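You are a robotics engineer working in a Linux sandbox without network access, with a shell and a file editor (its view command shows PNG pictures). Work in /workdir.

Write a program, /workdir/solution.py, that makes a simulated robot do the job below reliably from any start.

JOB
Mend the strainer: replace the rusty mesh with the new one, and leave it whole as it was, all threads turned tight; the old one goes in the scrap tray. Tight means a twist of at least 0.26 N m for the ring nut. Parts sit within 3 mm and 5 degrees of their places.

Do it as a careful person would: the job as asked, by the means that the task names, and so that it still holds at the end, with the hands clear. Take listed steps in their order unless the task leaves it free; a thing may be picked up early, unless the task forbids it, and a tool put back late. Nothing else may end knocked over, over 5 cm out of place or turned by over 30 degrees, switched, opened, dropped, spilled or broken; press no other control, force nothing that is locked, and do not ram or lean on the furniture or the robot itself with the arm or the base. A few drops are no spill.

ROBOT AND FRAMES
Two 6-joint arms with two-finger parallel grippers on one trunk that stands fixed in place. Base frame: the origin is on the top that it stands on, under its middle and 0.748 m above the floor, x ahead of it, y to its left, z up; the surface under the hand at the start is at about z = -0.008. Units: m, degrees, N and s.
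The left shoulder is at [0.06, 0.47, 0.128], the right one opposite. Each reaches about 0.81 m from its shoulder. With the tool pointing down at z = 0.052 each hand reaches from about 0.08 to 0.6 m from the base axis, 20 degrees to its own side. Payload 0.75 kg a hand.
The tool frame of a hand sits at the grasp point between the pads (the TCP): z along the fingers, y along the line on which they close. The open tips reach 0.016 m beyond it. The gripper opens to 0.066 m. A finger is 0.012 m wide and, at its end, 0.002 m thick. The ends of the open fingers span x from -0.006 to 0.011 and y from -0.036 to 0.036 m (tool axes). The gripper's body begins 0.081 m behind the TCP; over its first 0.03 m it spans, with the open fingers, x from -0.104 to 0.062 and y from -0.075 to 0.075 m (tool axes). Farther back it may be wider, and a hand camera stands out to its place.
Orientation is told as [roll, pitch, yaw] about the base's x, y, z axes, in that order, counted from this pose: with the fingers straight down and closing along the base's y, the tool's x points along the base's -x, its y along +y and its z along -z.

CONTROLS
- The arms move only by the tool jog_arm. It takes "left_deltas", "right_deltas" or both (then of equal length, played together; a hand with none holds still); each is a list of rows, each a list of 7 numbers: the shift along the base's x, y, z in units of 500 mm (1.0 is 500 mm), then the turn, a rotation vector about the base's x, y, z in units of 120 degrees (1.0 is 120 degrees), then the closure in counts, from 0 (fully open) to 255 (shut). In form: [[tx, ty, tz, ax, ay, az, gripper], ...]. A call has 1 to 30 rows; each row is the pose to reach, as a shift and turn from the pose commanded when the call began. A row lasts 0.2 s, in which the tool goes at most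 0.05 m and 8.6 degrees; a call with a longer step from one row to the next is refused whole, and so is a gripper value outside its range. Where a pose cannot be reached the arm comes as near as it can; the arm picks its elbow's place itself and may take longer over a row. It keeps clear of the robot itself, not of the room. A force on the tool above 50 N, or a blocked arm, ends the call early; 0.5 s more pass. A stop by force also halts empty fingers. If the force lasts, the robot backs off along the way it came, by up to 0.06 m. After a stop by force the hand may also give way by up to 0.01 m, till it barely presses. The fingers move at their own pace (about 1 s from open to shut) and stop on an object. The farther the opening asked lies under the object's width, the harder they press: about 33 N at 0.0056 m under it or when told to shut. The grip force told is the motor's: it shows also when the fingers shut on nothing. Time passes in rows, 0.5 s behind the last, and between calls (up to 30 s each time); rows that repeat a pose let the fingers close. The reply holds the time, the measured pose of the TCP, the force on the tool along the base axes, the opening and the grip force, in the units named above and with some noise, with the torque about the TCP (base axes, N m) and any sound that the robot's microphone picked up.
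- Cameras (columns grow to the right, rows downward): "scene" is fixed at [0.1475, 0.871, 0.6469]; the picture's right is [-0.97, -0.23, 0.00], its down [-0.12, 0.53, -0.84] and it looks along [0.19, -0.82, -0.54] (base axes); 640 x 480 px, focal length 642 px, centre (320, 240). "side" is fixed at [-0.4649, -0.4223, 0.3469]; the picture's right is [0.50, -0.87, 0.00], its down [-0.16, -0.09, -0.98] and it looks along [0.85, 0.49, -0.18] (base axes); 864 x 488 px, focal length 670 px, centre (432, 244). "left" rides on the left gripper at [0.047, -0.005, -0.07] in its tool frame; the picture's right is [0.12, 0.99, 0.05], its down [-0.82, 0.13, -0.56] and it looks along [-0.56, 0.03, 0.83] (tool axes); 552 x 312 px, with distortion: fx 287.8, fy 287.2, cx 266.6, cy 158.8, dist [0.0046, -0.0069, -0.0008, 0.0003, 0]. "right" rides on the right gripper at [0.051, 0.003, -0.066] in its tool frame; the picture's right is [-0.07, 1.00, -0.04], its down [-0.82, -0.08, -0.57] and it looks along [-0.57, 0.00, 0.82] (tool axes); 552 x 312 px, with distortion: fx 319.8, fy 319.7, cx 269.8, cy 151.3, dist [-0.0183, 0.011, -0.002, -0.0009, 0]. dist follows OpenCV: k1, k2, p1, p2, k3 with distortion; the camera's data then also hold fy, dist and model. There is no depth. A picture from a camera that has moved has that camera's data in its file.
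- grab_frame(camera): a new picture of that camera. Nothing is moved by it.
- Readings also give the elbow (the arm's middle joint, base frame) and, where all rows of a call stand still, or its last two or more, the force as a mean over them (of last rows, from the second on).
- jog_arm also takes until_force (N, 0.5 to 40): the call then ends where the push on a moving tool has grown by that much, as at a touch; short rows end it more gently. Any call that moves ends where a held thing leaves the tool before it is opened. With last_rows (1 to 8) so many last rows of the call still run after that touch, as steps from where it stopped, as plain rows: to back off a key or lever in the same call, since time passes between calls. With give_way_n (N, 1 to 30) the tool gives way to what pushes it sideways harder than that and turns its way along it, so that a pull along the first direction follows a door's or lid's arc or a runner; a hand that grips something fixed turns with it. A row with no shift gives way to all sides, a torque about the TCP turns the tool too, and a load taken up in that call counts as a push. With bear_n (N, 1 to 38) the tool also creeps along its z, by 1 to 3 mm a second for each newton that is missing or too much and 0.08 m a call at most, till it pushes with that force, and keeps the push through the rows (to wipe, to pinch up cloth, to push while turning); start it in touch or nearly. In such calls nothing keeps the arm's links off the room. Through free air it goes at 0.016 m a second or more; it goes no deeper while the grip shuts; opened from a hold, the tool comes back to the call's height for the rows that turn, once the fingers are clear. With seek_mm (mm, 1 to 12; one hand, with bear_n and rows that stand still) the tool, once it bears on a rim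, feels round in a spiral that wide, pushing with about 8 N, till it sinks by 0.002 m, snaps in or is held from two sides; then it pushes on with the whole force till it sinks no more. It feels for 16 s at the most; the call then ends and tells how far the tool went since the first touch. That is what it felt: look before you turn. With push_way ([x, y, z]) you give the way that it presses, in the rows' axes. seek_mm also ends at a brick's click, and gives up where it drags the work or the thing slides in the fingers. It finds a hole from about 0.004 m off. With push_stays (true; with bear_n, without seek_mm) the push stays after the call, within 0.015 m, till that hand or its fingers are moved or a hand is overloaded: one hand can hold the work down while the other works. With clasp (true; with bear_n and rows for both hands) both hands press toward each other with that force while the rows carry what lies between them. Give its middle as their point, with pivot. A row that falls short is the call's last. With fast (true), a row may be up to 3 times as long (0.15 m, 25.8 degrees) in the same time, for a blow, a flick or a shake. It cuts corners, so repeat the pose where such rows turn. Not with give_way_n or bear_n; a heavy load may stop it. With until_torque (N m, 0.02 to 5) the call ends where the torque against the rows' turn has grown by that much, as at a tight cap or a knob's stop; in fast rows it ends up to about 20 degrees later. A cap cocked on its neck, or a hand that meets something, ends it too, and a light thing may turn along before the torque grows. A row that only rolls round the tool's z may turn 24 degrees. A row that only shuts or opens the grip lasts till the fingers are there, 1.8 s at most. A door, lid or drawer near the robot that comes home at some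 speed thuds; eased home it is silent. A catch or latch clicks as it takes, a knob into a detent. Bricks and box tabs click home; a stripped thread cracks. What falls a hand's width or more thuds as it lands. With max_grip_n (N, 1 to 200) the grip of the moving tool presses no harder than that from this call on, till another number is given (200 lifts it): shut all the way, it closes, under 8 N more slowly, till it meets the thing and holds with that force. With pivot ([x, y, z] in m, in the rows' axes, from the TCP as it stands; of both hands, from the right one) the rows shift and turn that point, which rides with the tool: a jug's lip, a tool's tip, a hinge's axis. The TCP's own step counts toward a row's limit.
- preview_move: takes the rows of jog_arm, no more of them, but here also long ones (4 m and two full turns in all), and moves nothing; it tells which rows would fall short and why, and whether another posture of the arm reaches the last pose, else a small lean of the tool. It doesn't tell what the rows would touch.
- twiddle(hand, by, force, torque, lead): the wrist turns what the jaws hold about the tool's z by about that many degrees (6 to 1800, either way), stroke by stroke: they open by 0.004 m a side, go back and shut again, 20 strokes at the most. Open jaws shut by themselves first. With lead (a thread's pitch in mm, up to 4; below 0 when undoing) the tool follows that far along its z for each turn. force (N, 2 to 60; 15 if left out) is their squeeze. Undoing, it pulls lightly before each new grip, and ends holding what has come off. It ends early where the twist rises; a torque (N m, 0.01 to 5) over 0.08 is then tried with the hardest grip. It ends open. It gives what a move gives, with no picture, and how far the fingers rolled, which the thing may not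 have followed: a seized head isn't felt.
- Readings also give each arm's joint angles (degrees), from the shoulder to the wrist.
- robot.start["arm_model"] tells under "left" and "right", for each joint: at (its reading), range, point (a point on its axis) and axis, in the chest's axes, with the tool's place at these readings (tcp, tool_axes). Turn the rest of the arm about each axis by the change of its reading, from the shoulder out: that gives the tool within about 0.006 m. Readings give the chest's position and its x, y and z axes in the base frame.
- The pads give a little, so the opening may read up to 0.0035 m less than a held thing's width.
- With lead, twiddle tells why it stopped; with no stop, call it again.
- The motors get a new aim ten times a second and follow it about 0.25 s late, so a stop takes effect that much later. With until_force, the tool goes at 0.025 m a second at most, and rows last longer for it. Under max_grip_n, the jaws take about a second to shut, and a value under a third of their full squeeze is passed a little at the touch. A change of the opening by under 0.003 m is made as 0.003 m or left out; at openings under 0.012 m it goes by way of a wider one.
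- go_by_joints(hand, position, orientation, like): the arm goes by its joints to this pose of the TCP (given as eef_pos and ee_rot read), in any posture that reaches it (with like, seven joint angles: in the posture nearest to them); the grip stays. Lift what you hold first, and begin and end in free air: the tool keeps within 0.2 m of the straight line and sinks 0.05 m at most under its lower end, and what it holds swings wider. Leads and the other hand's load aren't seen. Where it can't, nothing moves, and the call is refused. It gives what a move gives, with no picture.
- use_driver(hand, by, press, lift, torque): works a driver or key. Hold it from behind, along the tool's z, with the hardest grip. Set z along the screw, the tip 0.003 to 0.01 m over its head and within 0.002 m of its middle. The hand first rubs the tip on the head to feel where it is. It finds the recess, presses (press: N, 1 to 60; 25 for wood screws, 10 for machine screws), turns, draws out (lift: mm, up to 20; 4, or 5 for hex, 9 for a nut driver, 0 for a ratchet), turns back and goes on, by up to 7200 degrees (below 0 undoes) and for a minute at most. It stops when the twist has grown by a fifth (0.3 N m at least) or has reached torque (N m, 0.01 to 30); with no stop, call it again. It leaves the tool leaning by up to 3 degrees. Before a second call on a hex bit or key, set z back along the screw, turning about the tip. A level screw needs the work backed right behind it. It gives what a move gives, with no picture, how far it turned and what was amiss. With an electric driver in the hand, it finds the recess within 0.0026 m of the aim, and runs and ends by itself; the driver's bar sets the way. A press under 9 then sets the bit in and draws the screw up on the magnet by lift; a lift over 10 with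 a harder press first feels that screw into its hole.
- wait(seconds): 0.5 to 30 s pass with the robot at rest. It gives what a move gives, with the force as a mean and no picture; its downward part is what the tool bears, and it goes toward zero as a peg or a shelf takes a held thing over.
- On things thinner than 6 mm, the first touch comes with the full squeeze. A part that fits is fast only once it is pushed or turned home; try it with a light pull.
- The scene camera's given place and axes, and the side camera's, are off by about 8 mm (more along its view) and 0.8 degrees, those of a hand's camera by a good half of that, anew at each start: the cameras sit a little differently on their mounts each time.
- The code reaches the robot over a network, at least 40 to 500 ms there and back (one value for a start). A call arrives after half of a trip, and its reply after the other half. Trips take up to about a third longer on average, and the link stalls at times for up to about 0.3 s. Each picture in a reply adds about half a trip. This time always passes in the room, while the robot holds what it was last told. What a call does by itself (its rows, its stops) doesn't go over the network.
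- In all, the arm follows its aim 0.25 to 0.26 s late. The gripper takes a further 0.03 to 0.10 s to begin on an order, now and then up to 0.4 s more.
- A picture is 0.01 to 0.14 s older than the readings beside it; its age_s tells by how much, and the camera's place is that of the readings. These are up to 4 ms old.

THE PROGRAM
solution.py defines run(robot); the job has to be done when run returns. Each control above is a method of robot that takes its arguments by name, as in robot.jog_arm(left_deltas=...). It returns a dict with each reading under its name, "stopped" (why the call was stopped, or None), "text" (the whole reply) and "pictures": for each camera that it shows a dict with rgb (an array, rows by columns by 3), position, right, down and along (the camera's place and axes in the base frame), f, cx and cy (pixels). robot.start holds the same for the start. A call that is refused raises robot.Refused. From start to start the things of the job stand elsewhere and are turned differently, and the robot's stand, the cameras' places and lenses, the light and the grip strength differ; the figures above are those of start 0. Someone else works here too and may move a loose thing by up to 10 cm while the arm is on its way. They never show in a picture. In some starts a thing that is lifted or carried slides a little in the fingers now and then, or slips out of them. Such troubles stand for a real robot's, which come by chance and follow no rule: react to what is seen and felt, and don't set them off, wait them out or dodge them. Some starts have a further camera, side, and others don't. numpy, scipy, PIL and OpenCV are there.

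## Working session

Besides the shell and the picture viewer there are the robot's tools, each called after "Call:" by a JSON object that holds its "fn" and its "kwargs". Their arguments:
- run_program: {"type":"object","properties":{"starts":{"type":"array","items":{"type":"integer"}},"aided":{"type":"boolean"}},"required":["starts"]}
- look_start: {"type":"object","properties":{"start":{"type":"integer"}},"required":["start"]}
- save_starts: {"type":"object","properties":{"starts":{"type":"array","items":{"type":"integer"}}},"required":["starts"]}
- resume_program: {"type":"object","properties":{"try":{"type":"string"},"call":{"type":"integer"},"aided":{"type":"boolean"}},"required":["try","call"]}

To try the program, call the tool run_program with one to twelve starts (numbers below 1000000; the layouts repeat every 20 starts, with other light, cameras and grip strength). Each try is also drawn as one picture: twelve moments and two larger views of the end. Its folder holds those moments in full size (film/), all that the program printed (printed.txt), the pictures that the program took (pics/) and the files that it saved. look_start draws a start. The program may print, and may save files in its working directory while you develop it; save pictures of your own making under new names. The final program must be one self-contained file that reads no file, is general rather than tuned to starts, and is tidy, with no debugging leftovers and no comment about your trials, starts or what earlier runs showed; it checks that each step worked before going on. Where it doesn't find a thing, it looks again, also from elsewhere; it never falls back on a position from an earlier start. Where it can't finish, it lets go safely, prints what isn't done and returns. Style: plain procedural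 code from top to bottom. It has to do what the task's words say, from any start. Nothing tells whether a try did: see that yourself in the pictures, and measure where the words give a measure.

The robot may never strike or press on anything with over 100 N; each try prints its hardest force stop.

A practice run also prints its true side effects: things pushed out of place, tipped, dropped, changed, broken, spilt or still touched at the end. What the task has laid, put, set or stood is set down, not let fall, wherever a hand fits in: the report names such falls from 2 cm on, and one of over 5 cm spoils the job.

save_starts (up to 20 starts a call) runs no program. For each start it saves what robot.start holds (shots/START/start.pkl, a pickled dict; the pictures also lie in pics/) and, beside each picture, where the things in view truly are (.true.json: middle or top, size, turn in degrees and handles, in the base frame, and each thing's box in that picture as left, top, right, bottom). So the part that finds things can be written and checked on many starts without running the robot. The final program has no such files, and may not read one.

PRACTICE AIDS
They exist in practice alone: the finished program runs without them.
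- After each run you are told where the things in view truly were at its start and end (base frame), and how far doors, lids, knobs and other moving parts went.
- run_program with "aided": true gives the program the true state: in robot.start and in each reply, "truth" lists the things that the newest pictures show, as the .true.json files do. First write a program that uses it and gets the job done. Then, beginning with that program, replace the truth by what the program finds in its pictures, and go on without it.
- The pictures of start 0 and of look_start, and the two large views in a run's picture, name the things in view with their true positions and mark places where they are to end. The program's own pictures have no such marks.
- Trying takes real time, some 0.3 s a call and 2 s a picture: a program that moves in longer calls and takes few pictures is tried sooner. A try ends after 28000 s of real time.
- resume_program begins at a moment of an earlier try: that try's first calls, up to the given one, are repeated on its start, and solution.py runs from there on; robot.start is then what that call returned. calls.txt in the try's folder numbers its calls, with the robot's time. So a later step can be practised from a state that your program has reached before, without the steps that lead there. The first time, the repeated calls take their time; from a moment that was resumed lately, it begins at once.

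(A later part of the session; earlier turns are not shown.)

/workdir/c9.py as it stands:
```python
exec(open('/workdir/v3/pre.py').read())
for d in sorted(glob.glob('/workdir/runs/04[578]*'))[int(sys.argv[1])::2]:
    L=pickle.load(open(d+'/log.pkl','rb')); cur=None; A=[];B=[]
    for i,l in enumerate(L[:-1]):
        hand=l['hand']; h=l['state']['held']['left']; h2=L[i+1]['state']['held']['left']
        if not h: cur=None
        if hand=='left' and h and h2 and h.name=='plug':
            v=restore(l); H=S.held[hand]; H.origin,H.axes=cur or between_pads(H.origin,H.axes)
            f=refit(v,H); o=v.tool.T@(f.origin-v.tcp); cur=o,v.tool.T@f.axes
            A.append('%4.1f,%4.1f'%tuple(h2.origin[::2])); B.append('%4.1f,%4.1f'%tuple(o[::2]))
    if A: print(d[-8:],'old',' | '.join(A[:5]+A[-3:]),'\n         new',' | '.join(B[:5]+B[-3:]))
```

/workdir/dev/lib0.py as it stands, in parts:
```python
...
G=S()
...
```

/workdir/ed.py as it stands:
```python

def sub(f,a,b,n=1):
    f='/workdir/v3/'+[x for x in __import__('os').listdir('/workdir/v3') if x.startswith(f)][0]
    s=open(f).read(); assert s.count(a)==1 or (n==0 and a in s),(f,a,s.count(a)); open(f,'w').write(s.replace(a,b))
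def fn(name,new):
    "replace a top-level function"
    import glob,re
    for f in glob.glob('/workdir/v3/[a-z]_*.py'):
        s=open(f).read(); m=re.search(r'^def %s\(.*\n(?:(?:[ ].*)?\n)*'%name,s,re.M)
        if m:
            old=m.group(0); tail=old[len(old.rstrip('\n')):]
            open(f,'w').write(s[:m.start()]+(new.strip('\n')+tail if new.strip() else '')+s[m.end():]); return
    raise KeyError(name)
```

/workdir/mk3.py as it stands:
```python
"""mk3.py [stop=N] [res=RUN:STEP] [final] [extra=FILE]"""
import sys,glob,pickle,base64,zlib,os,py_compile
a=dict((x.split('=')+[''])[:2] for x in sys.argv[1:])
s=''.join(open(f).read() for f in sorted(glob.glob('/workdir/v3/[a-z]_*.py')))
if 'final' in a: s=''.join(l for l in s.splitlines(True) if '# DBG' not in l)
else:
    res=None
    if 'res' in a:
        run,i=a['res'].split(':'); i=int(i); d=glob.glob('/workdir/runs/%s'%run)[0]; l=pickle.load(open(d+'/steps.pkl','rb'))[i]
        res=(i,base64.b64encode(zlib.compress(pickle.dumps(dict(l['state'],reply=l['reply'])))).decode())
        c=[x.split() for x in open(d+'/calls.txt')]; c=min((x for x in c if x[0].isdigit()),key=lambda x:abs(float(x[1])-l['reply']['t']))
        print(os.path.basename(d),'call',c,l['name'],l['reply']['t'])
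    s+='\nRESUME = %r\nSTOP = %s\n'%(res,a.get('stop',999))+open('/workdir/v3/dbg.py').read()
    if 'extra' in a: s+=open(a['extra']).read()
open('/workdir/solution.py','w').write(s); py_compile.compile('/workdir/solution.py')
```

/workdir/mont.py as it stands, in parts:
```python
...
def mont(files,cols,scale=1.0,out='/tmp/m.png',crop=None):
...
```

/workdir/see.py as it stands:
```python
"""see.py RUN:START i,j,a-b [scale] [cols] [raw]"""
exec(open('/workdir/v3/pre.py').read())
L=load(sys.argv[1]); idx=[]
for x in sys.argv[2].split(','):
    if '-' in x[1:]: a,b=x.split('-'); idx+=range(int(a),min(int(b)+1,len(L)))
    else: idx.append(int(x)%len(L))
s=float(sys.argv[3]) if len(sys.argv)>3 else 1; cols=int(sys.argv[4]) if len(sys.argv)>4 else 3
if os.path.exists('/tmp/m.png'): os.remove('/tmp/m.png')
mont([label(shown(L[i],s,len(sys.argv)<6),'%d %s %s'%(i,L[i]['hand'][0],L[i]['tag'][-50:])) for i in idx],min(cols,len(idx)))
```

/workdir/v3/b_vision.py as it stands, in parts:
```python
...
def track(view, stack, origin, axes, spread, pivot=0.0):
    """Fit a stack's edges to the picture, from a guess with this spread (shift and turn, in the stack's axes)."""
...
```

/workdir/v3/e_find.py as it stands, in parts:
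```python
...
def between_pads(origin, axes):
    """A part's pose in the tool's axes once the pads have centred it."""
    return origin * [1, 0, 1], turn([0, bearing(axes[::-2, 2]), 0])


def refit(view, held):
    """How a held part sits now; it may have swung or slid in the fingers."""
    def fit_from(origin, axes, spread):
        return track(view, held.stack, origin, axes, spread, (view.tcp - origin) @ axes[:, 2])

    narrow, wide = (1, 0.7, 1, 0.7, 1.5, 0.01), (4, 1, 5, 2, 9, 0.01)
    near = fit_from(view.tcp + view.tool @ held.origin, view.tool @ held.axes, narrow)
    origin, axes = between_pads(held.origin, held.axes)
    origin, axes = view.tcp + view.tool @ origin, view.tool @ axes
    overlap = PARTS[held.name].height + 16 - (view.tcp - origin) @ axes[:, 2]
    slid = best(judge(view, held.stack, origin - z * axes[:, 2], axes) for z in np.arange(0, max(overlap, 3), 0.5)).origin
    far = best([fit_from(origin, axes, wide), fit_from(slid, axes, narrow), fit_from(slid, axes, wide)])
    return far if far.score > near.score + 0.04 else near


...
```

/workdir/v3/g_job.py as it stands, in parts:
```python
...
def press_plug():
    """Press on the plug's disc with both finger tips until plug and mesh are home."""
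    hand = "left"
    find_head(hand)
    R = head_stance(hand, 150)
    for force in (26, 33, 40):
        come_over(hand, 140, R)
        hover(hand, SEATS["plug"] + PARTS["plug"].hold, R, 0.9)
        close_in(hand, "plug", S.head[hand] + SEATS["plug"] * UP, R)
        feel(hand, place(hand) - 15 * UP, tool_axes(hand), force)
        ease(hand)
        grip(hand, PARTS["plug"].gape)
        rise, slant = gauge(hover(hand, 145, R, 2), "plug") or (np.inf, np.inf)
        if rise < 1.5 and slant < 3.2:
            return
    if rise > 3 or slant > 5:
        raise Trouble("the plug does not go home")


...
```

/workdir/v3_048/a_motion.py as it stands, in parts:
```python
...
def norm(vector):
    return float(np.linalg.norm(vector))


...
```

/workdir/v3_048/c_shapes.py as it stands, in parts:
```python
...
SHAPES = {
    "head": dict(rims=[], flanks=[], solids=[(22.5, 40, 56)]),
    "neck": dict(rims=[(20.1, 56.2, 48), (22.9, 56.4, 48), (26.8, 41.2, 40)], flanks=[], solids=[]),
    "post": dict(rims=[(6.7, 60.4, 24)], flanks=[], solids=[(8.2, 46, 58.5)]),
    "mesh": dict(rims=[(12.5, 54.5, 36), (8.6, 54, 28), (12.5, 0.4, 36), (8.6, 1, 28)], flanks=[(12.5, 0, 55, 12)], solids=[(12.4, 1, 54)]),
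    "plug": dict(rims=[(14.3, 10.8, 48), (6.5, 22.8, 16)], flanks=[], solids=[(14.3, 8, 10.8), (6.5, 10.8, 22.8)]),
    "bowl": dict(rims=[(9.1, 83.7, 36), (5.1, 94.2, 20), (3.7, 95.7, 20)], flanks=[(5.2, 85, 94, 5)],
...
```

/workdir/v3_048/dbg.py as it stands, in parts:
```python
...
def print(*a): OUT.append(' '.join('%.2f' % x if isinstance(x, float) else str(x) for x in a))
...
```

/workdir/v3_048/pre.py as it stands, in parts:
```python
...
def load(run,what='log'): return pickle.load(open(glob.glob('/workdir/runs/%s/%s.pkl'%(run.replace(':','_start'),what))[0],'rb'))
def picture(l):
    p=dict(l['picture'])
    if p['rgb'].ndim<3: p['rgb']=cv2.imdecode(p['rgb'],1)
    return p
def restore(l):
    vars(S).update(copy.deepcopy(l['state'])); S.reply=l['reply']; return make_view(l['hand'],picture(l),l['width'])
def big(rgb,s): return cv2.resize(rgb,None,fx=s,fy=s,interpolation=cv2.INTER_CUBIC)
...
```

```bash
cd /workdir && python3 - <<'E'
from ed import *
sub('e_','near.score + 0.04','near.score + 0.07')
E
export OMP_NUM_THREADS=1 OPENBLAS_NUM_THREADS=1; (python3 c9.py 0 >/tmp/a0 & python3 c9.py 1 > /tmp/a1; wait); cat /tmp/a0 /tmp/a1 | python3 -c "
import sys,re,numpy as np
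L=sys.stdin.read().split('\n')
for a,b in zip(L[::2],L[1::2]):
    A,B=[np.array(re.findall(r'-?\d+\.\d',x),float) for x in (a,b)]
    if abs(A-B).max()>1.3: print(a); print(b)
"
```

```text
start207 old  1.4,28.5 |  1.3,28.4 |  0.9,27.9 |  2.1,27.5 |  1.1,28.4 |  0.8,29.6 |  0.9,29.6 |  0.8,29.7 
         new  1.1,29.2 |  0.9,29.3 |  0.7,29.3 |  1.3,29.2 |  0.6,29.6 |  0.2,30.3 |  0.3,30.4 |  0.4,30.4
start211 old  2.3,25.3 |  2.3,25.2 |  1.7,26.2 |  1.4,26.4 |  1.2,27.1 |  1.1,27.4 |  1.2,26.7 |  1.4,26.5 
         new  0.8,28.6 |  0.9,28.6 |  0.9,27.4 |  1.3,27.8 |  1.1,27.4 |  1.0,27.7 |  1.1,27.9 |  1.3,26.9
start217 old  1.7,26.1 |  1.7,26.3 |  1.4,26.3 |  1.0,27.0 |  0.6,26.4 |  0.7,27.1 |  0.7,27.2 |  0.6,27.3 
         new  0.4,27.8 |  0.4,27.7 |  0.3,27.6 |  1.0,27.1 |  0.3,26.8 |  0.7,27.5 |  0.8,27.3 |  0.7,27.2
start226 old  1.2,27.6 |  0.9,27.9 |  0.9,27.7 |  0.5,28.5 |  1.2,28.3 |  1.3,29.6 |  0.9,29.6 |  1.6,28.9 
         new  0.8,28.1 |  0.4,28.7 | -0.0,28.7 |  0.5,28.6 |  0.4,29.3 | -0.2,30.3 | -0.3,30.3 |  0.1,29.6
start234 old  4.4,29.2 |  4.3,29.3 |  4.3,30.2 |  5.7,28.2 |  5.7,28.0 | -0.9,27.7 | -1.1,27.7 | -1.3,27.8 
         new  4.4,29.2 |  4.5,29.3 |  4.8,30.3 |  0.7,33.7 |  3.8,34.1 | -0.1,27.5 | -0.2,27.5 | -0.4,27.9
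start238 old  0.6,26.6 |  0.7,26.4 |  0.8,26.5 |  0.6,27.3 |  0.5,27.3 |  1.4,26.4 |  1.3,26.3 |  1.3,26.3 
         new  0.1,27.9 | -0.1,27.7 | -0.2,27.7 |  0.5,27.7 |  0.1,27.9 |  1.0,26.1 |  1.1,26.0 |  1.3,25.8
start200 old  0.8,28.7 |  1.9,26.0 |  0.8,27.7 |  1.8,26.7 |  1.9,26.7 |  1.9,26.7 |  2.0,26.6 |  2.2,26.3 
         new  0.8,28.6 |  0.6,28.1 |  0.4,29.1 |  0.3,28.5 |  0.4,28.1 |  0.4,28.1 |  0.4,28.0 |  0.1,28.2
start212 old  0.9,27.6 |  1.0,27.3 |  1.0,27.8 |  1.3,27.6 |  1.1,27.9 |  1.1,27.9 |  1.0,27.8 |  1.0,27.8 
         new  0.7,28.0 |  0.6,28.0 |  0.7,28.7 |  0.5,28.6 |  0.3,29.3 |  0.3,29.3 | -0.2,29.6 | -0.3,29.5
start218 old  0.6,28.5 |  0.5,27.9 |  0.4,28.6 |  0.7,28.2 |  1.0,27.4 |  1.0,27.4 |  1.2,27.3 |  1.3,27.2 
         new  0.4,28.6 |  0.0,28.5 |  0.4,29.0 |  0.1,29.0 |  0.0,28.7 |  0.0,28.7 | -0.3,29.1 | -0.5,29.3
start203 old  1.5,27.6 |  1.3,27.9 | -0.5,26.6 |  0.9,28.1 | -0.2,25.5 | -0.4,26.6 | -0.3,26.7 | -0.3,26.7 
         new  1.1,27.9 |  0.9,28.3 |  0.4,28.9 |  0.8,28.5 |  0.3,29.0 |  0.0,28.4 | -0.0,27.8 | -0.0,27.6
start205 old  0.3,27.5 |  0.3,27.5 |  0.3,27.4 |  0.6,27.2 |  0.6,27.3 |  1.4,27.8 |  1.2,27.7 |  1.3,27.6 
         new -0.3,28.5 | -0.9,28.9 | -1.3,29.2 |  0.1,28.2 | -0.4,28.7 | -0.7,28.6 | -0.7,28.2 | -0.9,28.4
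start208 old  0.2,28.2 |  0.1,28.5 | -0.1,27.7 | -0.1,28.2 |  0.2,27.8 |  1.4,25.1 |  1.1,25.4 |  1.0,25.5 
         new  0.1,28.3 | -0.0,28.5 | -0.1,27.6 | -0.1,28.1 | -0.0,27.6 | -1.0,27.6 | -1.0,27.7 | -1.0,27.8
start219 old  1.2,27.1 |  0.9,26.6 |  0.7,27.0 |  0.7,27.8 |  0.7,27.5 |  1.0,26.7 |  0.9,26.5 |  0.9,26.3 
         new  1.1,27.3 |  0.9,26.7 |  0.9,26.6 |  1.0,26.6 |  1.1,27.0 |  0.7,27.6 |  0.6,27.9 |  0.2,28.3
start222 old  1.2,27.8 |  1.1,27.7 |  0.9,27.5 |  1.4,27.4 |  1.1,27.8 | -3.5,32.3 | -3.5,32.2 | -3.4,32.1 
         new  1.5,27.3 |  1.1,27.8 |  0.5,27.9 |  1.4,27.5 |  0.8,27.9 |  0.4,28.2 |  0.4,28.2 |  0.3,28.2
start289 old  2.3,26.4 |  2.3,26.5 |  2.2,26.6 |  0.8,27.7 |  0.8,27.4 |  1.3,26.5 |  0.9,27.0 |  1.1,26.9 
         new  0.2,29.2 |  0.1,29.2 |  0.3,28.3 |  0.6,28.3 |  0.6,27.5 |  1.1,26.6 |  0.7,27.0 |  1.0,26.8
```

```bash
cd /workdir && python3 see.py 048:234 40,41,42,43 1.4 2; python3 mk3.py extra=xp/inject.py
```

```text
(no output)
```

View /tmp/m.png

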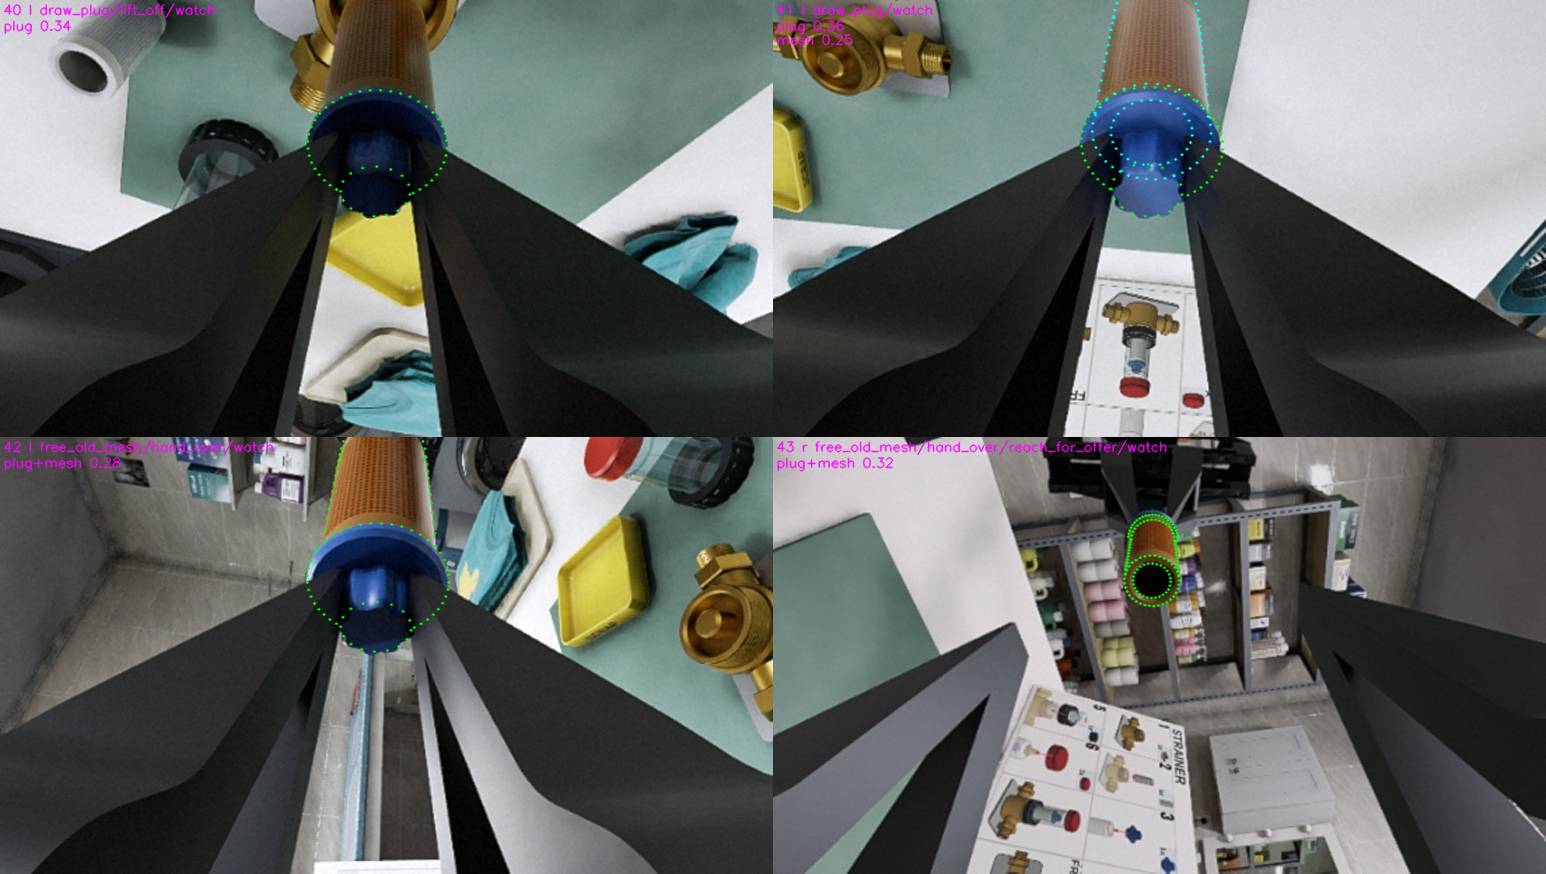

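```bash
cd /workdir && cat > c10.py <<'E'
exec(open('/workdir/v3/pre.py').read())
np.set_printoptions(precision=3)
V=[]
for d in sorted(glob.glob('/workdir/runs/04[578]*')):
    L=pickle.load(open(d+'/log.pkl','rb'))
    for i,l in enumerate(L[:-1]):
        f=[x for x in l['fits'] if list(x['stack'])==['plug'] and x['score']>.25]
        if f and (f[0]['by'] in('gauge','close_fits') or i%6==0): V.append((restore(l),f[0]))
print([t for t in L[60]['truth'] if 'plug' in t['name']]); print(len(V))
def ev(rims,solids):
    SHAPES['plug'].update(rims=rims,solids=solids)
    F=[track(v,{'plug':0},f['origin'],f['axes'],(1.5,1.5,2,1,1,.01),15) for v,f in V]
    return np.mean([f.score for f in F]),np.mean([(a.origin-f['origin'])@f['axes'][:,2] for a,(v,f) in zip(F,V)])
print('old',ev(SHAPES['plug']['rims'],SHAPES['plug']['solids']))
for r,r2,z0,z1 in eval(sys.argv[1]):
    print(r,r2,z0,z1,np.array(ev([(r,z0,48),(r2,z1,48),(6.5,22.8,16)],[(r2,z0,z1),(6.5,z1,22.8)])),flush=True)
E
export OMP_NUM_THREADS=1 OPENBLAS_NUM_THREADS=1; time (python3 c10.py "[(14,14,8,z) for z in (10,10.5,11,11.5,12)]" & python3 c10.py "[(14.4,14.4,8,z) for z in (10,10.5,11,11.5,12)]"; wait); python3 - <<'E'
exec(open('/workdir/v3/pre.py').read())
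L=load('048:234'); L2=load('047:207')
mont([big(picture(l)['rgb'][30:170,200:340],3.6) for l in (L[41],L[42],L[117])]+[big(picture(L[48])['rgb'][0:140,200:340],3.6),big(picture(L[113])['rgb'][10:150,200:340],3.6),big(picture(L[119])['rgb'][30:170,200:340],3.6)],3)
E
```

```text
[{'name': 'swirl plug', 'centre': [0.209, 0.041, 0.11], 'size': [0.029, 0.029, 0.022], 'yaw': -96.0, 'tilt': 0, 'foot_top_z': [0.099, 0.121]}]
93
old (np.float64(0.3240073199807856), np.float64(0.0680146839659437))
14 14 8 10 [0.34 1.23]
[{'name': 'swirl plug', 'centre': [0.209, 0.041, 0.11], 'size': [0.029, 0.029, 0.022], 'yaw': -96.0, 'tilt': 0, 'foot_top_z': [0.099, 0.121]}]
93
old (np.float64(0.3240073199807856), np.float64(0.0680146839659437))
14.4 14.4 8 10 [ 0.336 -0.575]
14.4 14.4 8 10.5 [ 0.324 -0.806]
14 14 8 10.5 [0.33  0.909]
14.4 14.4 8 11 [ 0.311 -1.043]
14 14 8 11 [0.323 0.469]
14.4 14.4 8 11.5 [ 0.312 -1.743]
14 14 8 11.5 [ 0.325 -0.239]
14.4 14.4 8 12 [ 0.317 -2.349]
14 14 8 12 [ 0.328 -0.822]
real	0m14.652s
user	0m26.199s
sys	0m2.126s
```

View /tmp/m.png

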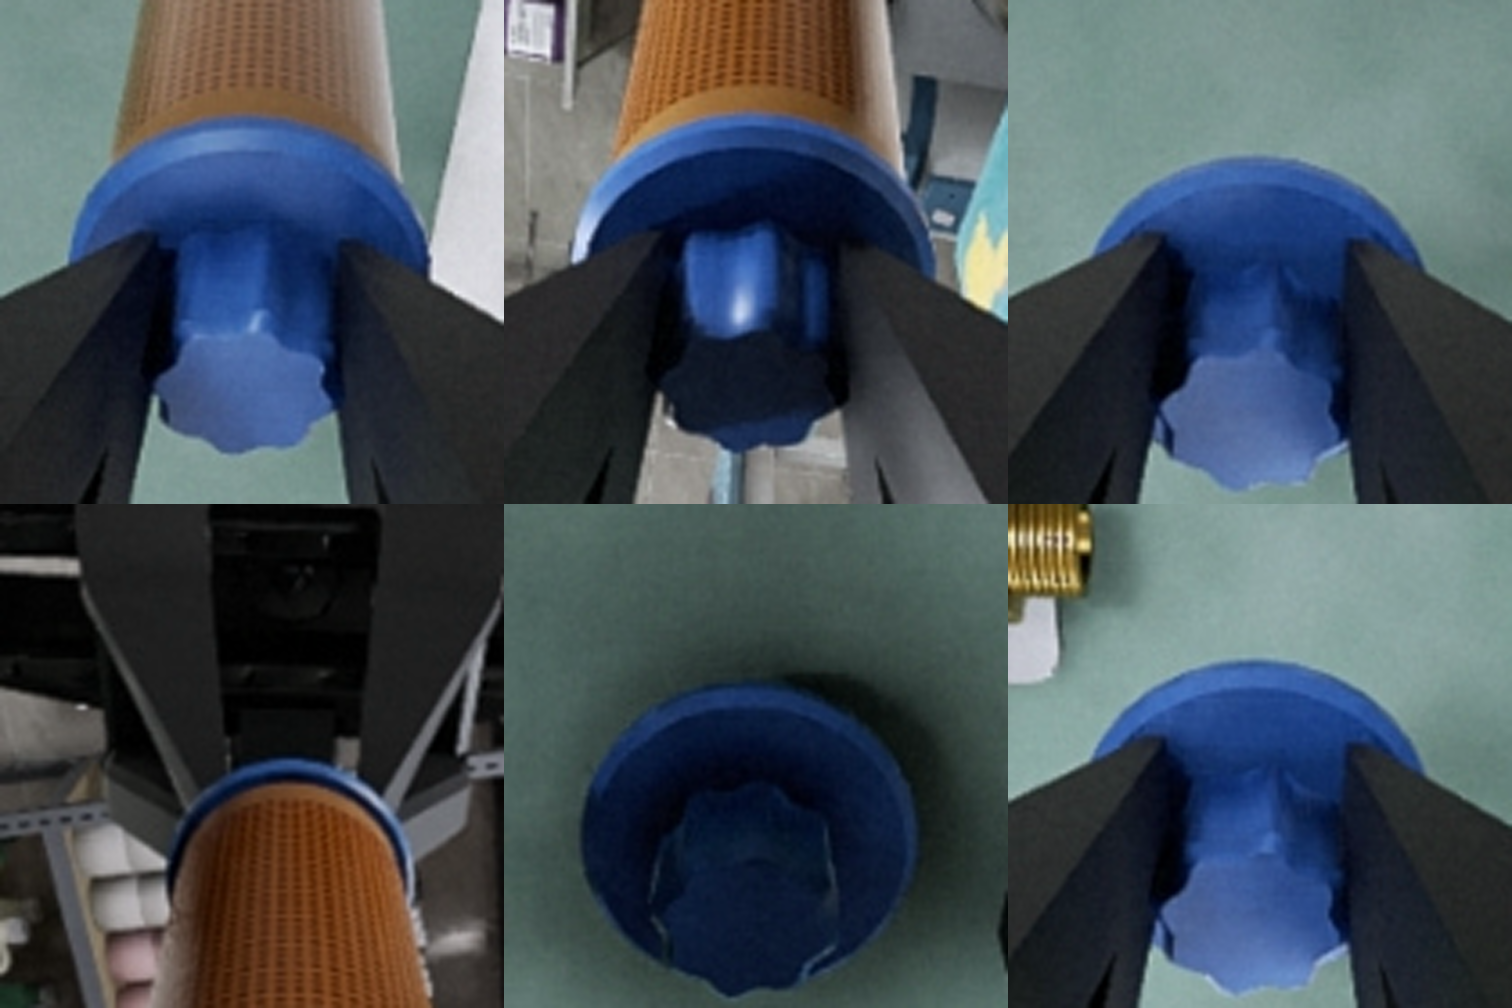

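```bash
cd /workdir && cat > c11.py <<'E'
exec(open('/workdir/v3/pre.py').read())
np.set_printoptions(precision=2)
H=[];G=[]
for d in sorted(glob.glob('/workdir/runs/04[578]*')):
    L=pickle.load(open(d+'/log.pkl','rb')); cur=None
    for i,l in enumerate(L[:-1]):
        h=l['state']['held']['left']
        if not h: cur=None
        if l['hand']=='left' and h and h.name=='plug':
            if cur is None: cur=[]; H.append((d[-8:],cur))
            v=restore(l); v.colours=None; cur.append((v,h))
        f=[x for x in l['fits'] if list(x['stack'])==['plug'] and x['by']=='gauge']
        if f and 'press' in l['tag']: v=restore(l); v.eye,v.axes=f[0]['eye'],f[0]['cam']; G.append((v,f[0]['guess']))
def ev(rims,solids):
    SHAPES['plug'].update(rims=rims,solids=solids); X=[]; sc=[]
    for n,seq in H:
        p=between_pads(seq[0][1].origin,seq[0][1].axes); x=[]
        for v,h in seq:
            f=refit(v,types.SimpleNamespace(name='plug',stack=h.stack,origin=p[0],axes=p[1])); p=v.tool.T@(f.origin-v.tcp),v.tool.T@f.axes; x.append(p[0]); sc.append(f.score)
        X.append(np.array(x))
    g=[track(v,{'plug':0},o,np.eye(3),(0.3, 0.3, 3, 2.5, 2.5, 0.01), 8) for v,o in G]
    g=np.array([[f.origin[2]-o[2],norm(f.axes[:2,2])*57] for f,(v,o) in zip(g,G)])
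    r=np.array([np.ptp(x,axis=0) for x in X]); m=np.array([np.median(x,0) for x in X])
    print(rims,'\n  score %.3f %.3f'%(np.mean(sc),np.min(sc)),'range',np.median(r,0),np.sort(r[:,0])[-4:],'mean',np.median(m,0),m.std(0),'gauge',g.mean(0),g.std(0),flush=True)
for R,z0,z1,r,z2,rh,zh in eval(sys.argv[1]):
    ev([(R,z0,48)]+([(r,z2,32)] if r else [])+[(rh,zh,24 if r else 16)],[(R,8,z0),(rh,z0,zh)])
E
export OMP_NUM_THREADS=1 OPENBLAS_NUM_THREADS=1; time (python3 c11.py "[(14.3,10.8,0,0,0,6.5,22.8),(14.3,10.8,0,13.2,12,6.5,22.8),(14.3,10.8,0,13.2,12.8,6.5,22.8),(14.4,10,0,13.2,12,6.5,22.5)]" & python3 c11.py "[(14.3,10.8,0,12.8,12,6.5,22.8),(14.5,9.5,0,13.5,12,6.5,22),(14.5,9.5,0,13,11.5,6.5,22),(14.5,9,0,13.2,11,6.5,22)]"; wait)
```

```text
[(14.3, 10.8, 48), (12.8, 12, 32), (6.5, 22.8, 24)] 
  score 0.291 0.224 range [1.03 0.47 1.51] [1.53 1.56 1.61 1.77] mean [ 1.14 -0.05 27.29] [1.28 0.19 0.94] gauge [0.71 2.64] [0.52 1.12]
[(14.5, 9.5, 48), (13.5, 12, 32), (6.5, 22, 24)] 
  score 0.298 0.229 range [0.91 0.51 1.45] [1.44 1.45 1.81 2.08] mean [ 0.47 -0.01 27.4 ] [1.02 0.16 1.01] gauge [0.84 1.8 ] [0.4  0.75]
[(14.5, 9.5, 48), (13, 11.5, 32), (6.5, 22, 24)] 
  score 0.289 0.218 range [1.16 0.48 1.41] [1.44 1.75 1.91 2.52] mean [ 0.28 -0.05 27.28] [1.12 0.17 0.97] gauge [1.7  1.22] [0.35 0.62]
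[(14.5, 9, 48), (13.2, 11, 32), (6.5, 22, 24)] 
  score 0.299 0.225 range [0.88 0.44 1.15] [1.35 1.37 1.4  1.95] mean [ 0.16  0.01 27.61] [1.2  0.15 0.98] gauge [1.87 1.47] [0.31 0.61]
real	2m27.614s
user	1m29.799s
sys	0m34.883s
```

```bash
cd /workdir && export OMP_NUM_THREADS=1 OPENBLAS_NUM_THREADS=1; time python3 c11.py "[(14.3,10.8,0,0,0,6.5,22.8),(14.5,9,0,0,0,6.5,22),(14.5,9,0,13.6,11,6.5,22),(14.5,9,0,13.6,11.6,6.5,22),(14.5,8.5,0,13.6,11,6.5,22),(14.5,9,0,13.6,11,6.7,22),(14.3,9,0,13.4,11,6.5,22)]"
```

```text
[(14.3, 10.8, 48), (6.5, 22.8, 16)] 
  score 0.313 0.235 range [1.13 0.45 1.41] [1.57 1.86 2.13 4.02] mean [ 0.45 -0.02 27.96] [1.03 0.18 1.48] gauge [0.39 2.43] [0.35 0.86]
[(14.5, 9, 48), (6.5, 22, 16)] 
  score 0.327 0.234 range [0.72 0.45 1.24] [1.08 1.48 1.52 2.04] mean [-0.07  0.03 27.98] [1.22 0.14 0.99] gauge [1.47 1.64] [0.36 0.65]
[(14.5, 9, 48), (13.6, 11, 32), (6.5, 22, 24)] 
  score 0.312 0.245 range [0.66 0.4  1.13] [0.99 1.   1.08 1.36] mean [-0.02  0.04 28.04] [1.28 0.13 0.97] gauge [1.47 1.69] [0.37 0.76]
[(14.5, 9, 48), (13.6, 11.6, 32), (6.5, 22, 24)] 
  score 0.306 0.228 range [0.73 0.44 1.14] [1.18 1.23 1.53 2.  ] mean [ 0.1   0.   27.86] [1.15 0.13 0.85] gauge [1.1  1.84] [0.39 0.68]
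[(14.5, 8.5, 48), (13.6, 11, 32), (6.5, 22, 24)] 
  score 0.312 0.233 range [0.6  0.38 1.26] [0.97 0.97 1.19 1.52] mean [-0.32  0.04 28.29] [1.31 0.12 0.93] gauge [1.51 1.79] [0.39 0.66]
[(14.5, 9, 48), (13.6, 11, 32), (6.7, 22, 24)] 
  score 0.311 0.238 range [0.72 0.4  1.34] [1.12 1.36 1.52 2.1 ] mean [ 0.06  0.03 28.29] [1.27 0.14 0.93] gauge [1.64 1.87] [0.42 0.88]
[(14.3, 9, 48), (13.4, 11, 32), (6.5, 22, 24)] 
  score 0.312 0.240 range [0.76 0.38 1.1 ] [1.01 1.08 1.14 1.52] mean [ 0.58 -0.01 27.44] [1.27 0.13 0.92] gauge [2.19 2.03] [0.36 0.79]
real	2m4.308s
user	1m59.378s
sys	0m2.400s
```

```bash
cd /workdir && python3 - <<'E'
from ed import *
sub('c_','rims=[(14.3, 10.8, 48), (6.5, 22.8, 16)], flanks=[], solids=[(14.3, 8, 10.8), (6.5, 10.8, 22.8)]','rims=[(14.5, 9, 48), (13.6, 11, 32), (6.5, 22, 24)], flanks=[], solids=[(14.5, 8, 9), (6.5, 9, 22)]')
sub('g_','if rise < 1.5 and slant < 3.2:','if rise < 2.4 and slant < 3:')
sub('g_','if rise > 3 or slant > 5:','if rise > 4 or slant > 5:')
E
python3 mk3.py extra=xp/inject.py
```

```text
(no output)
```

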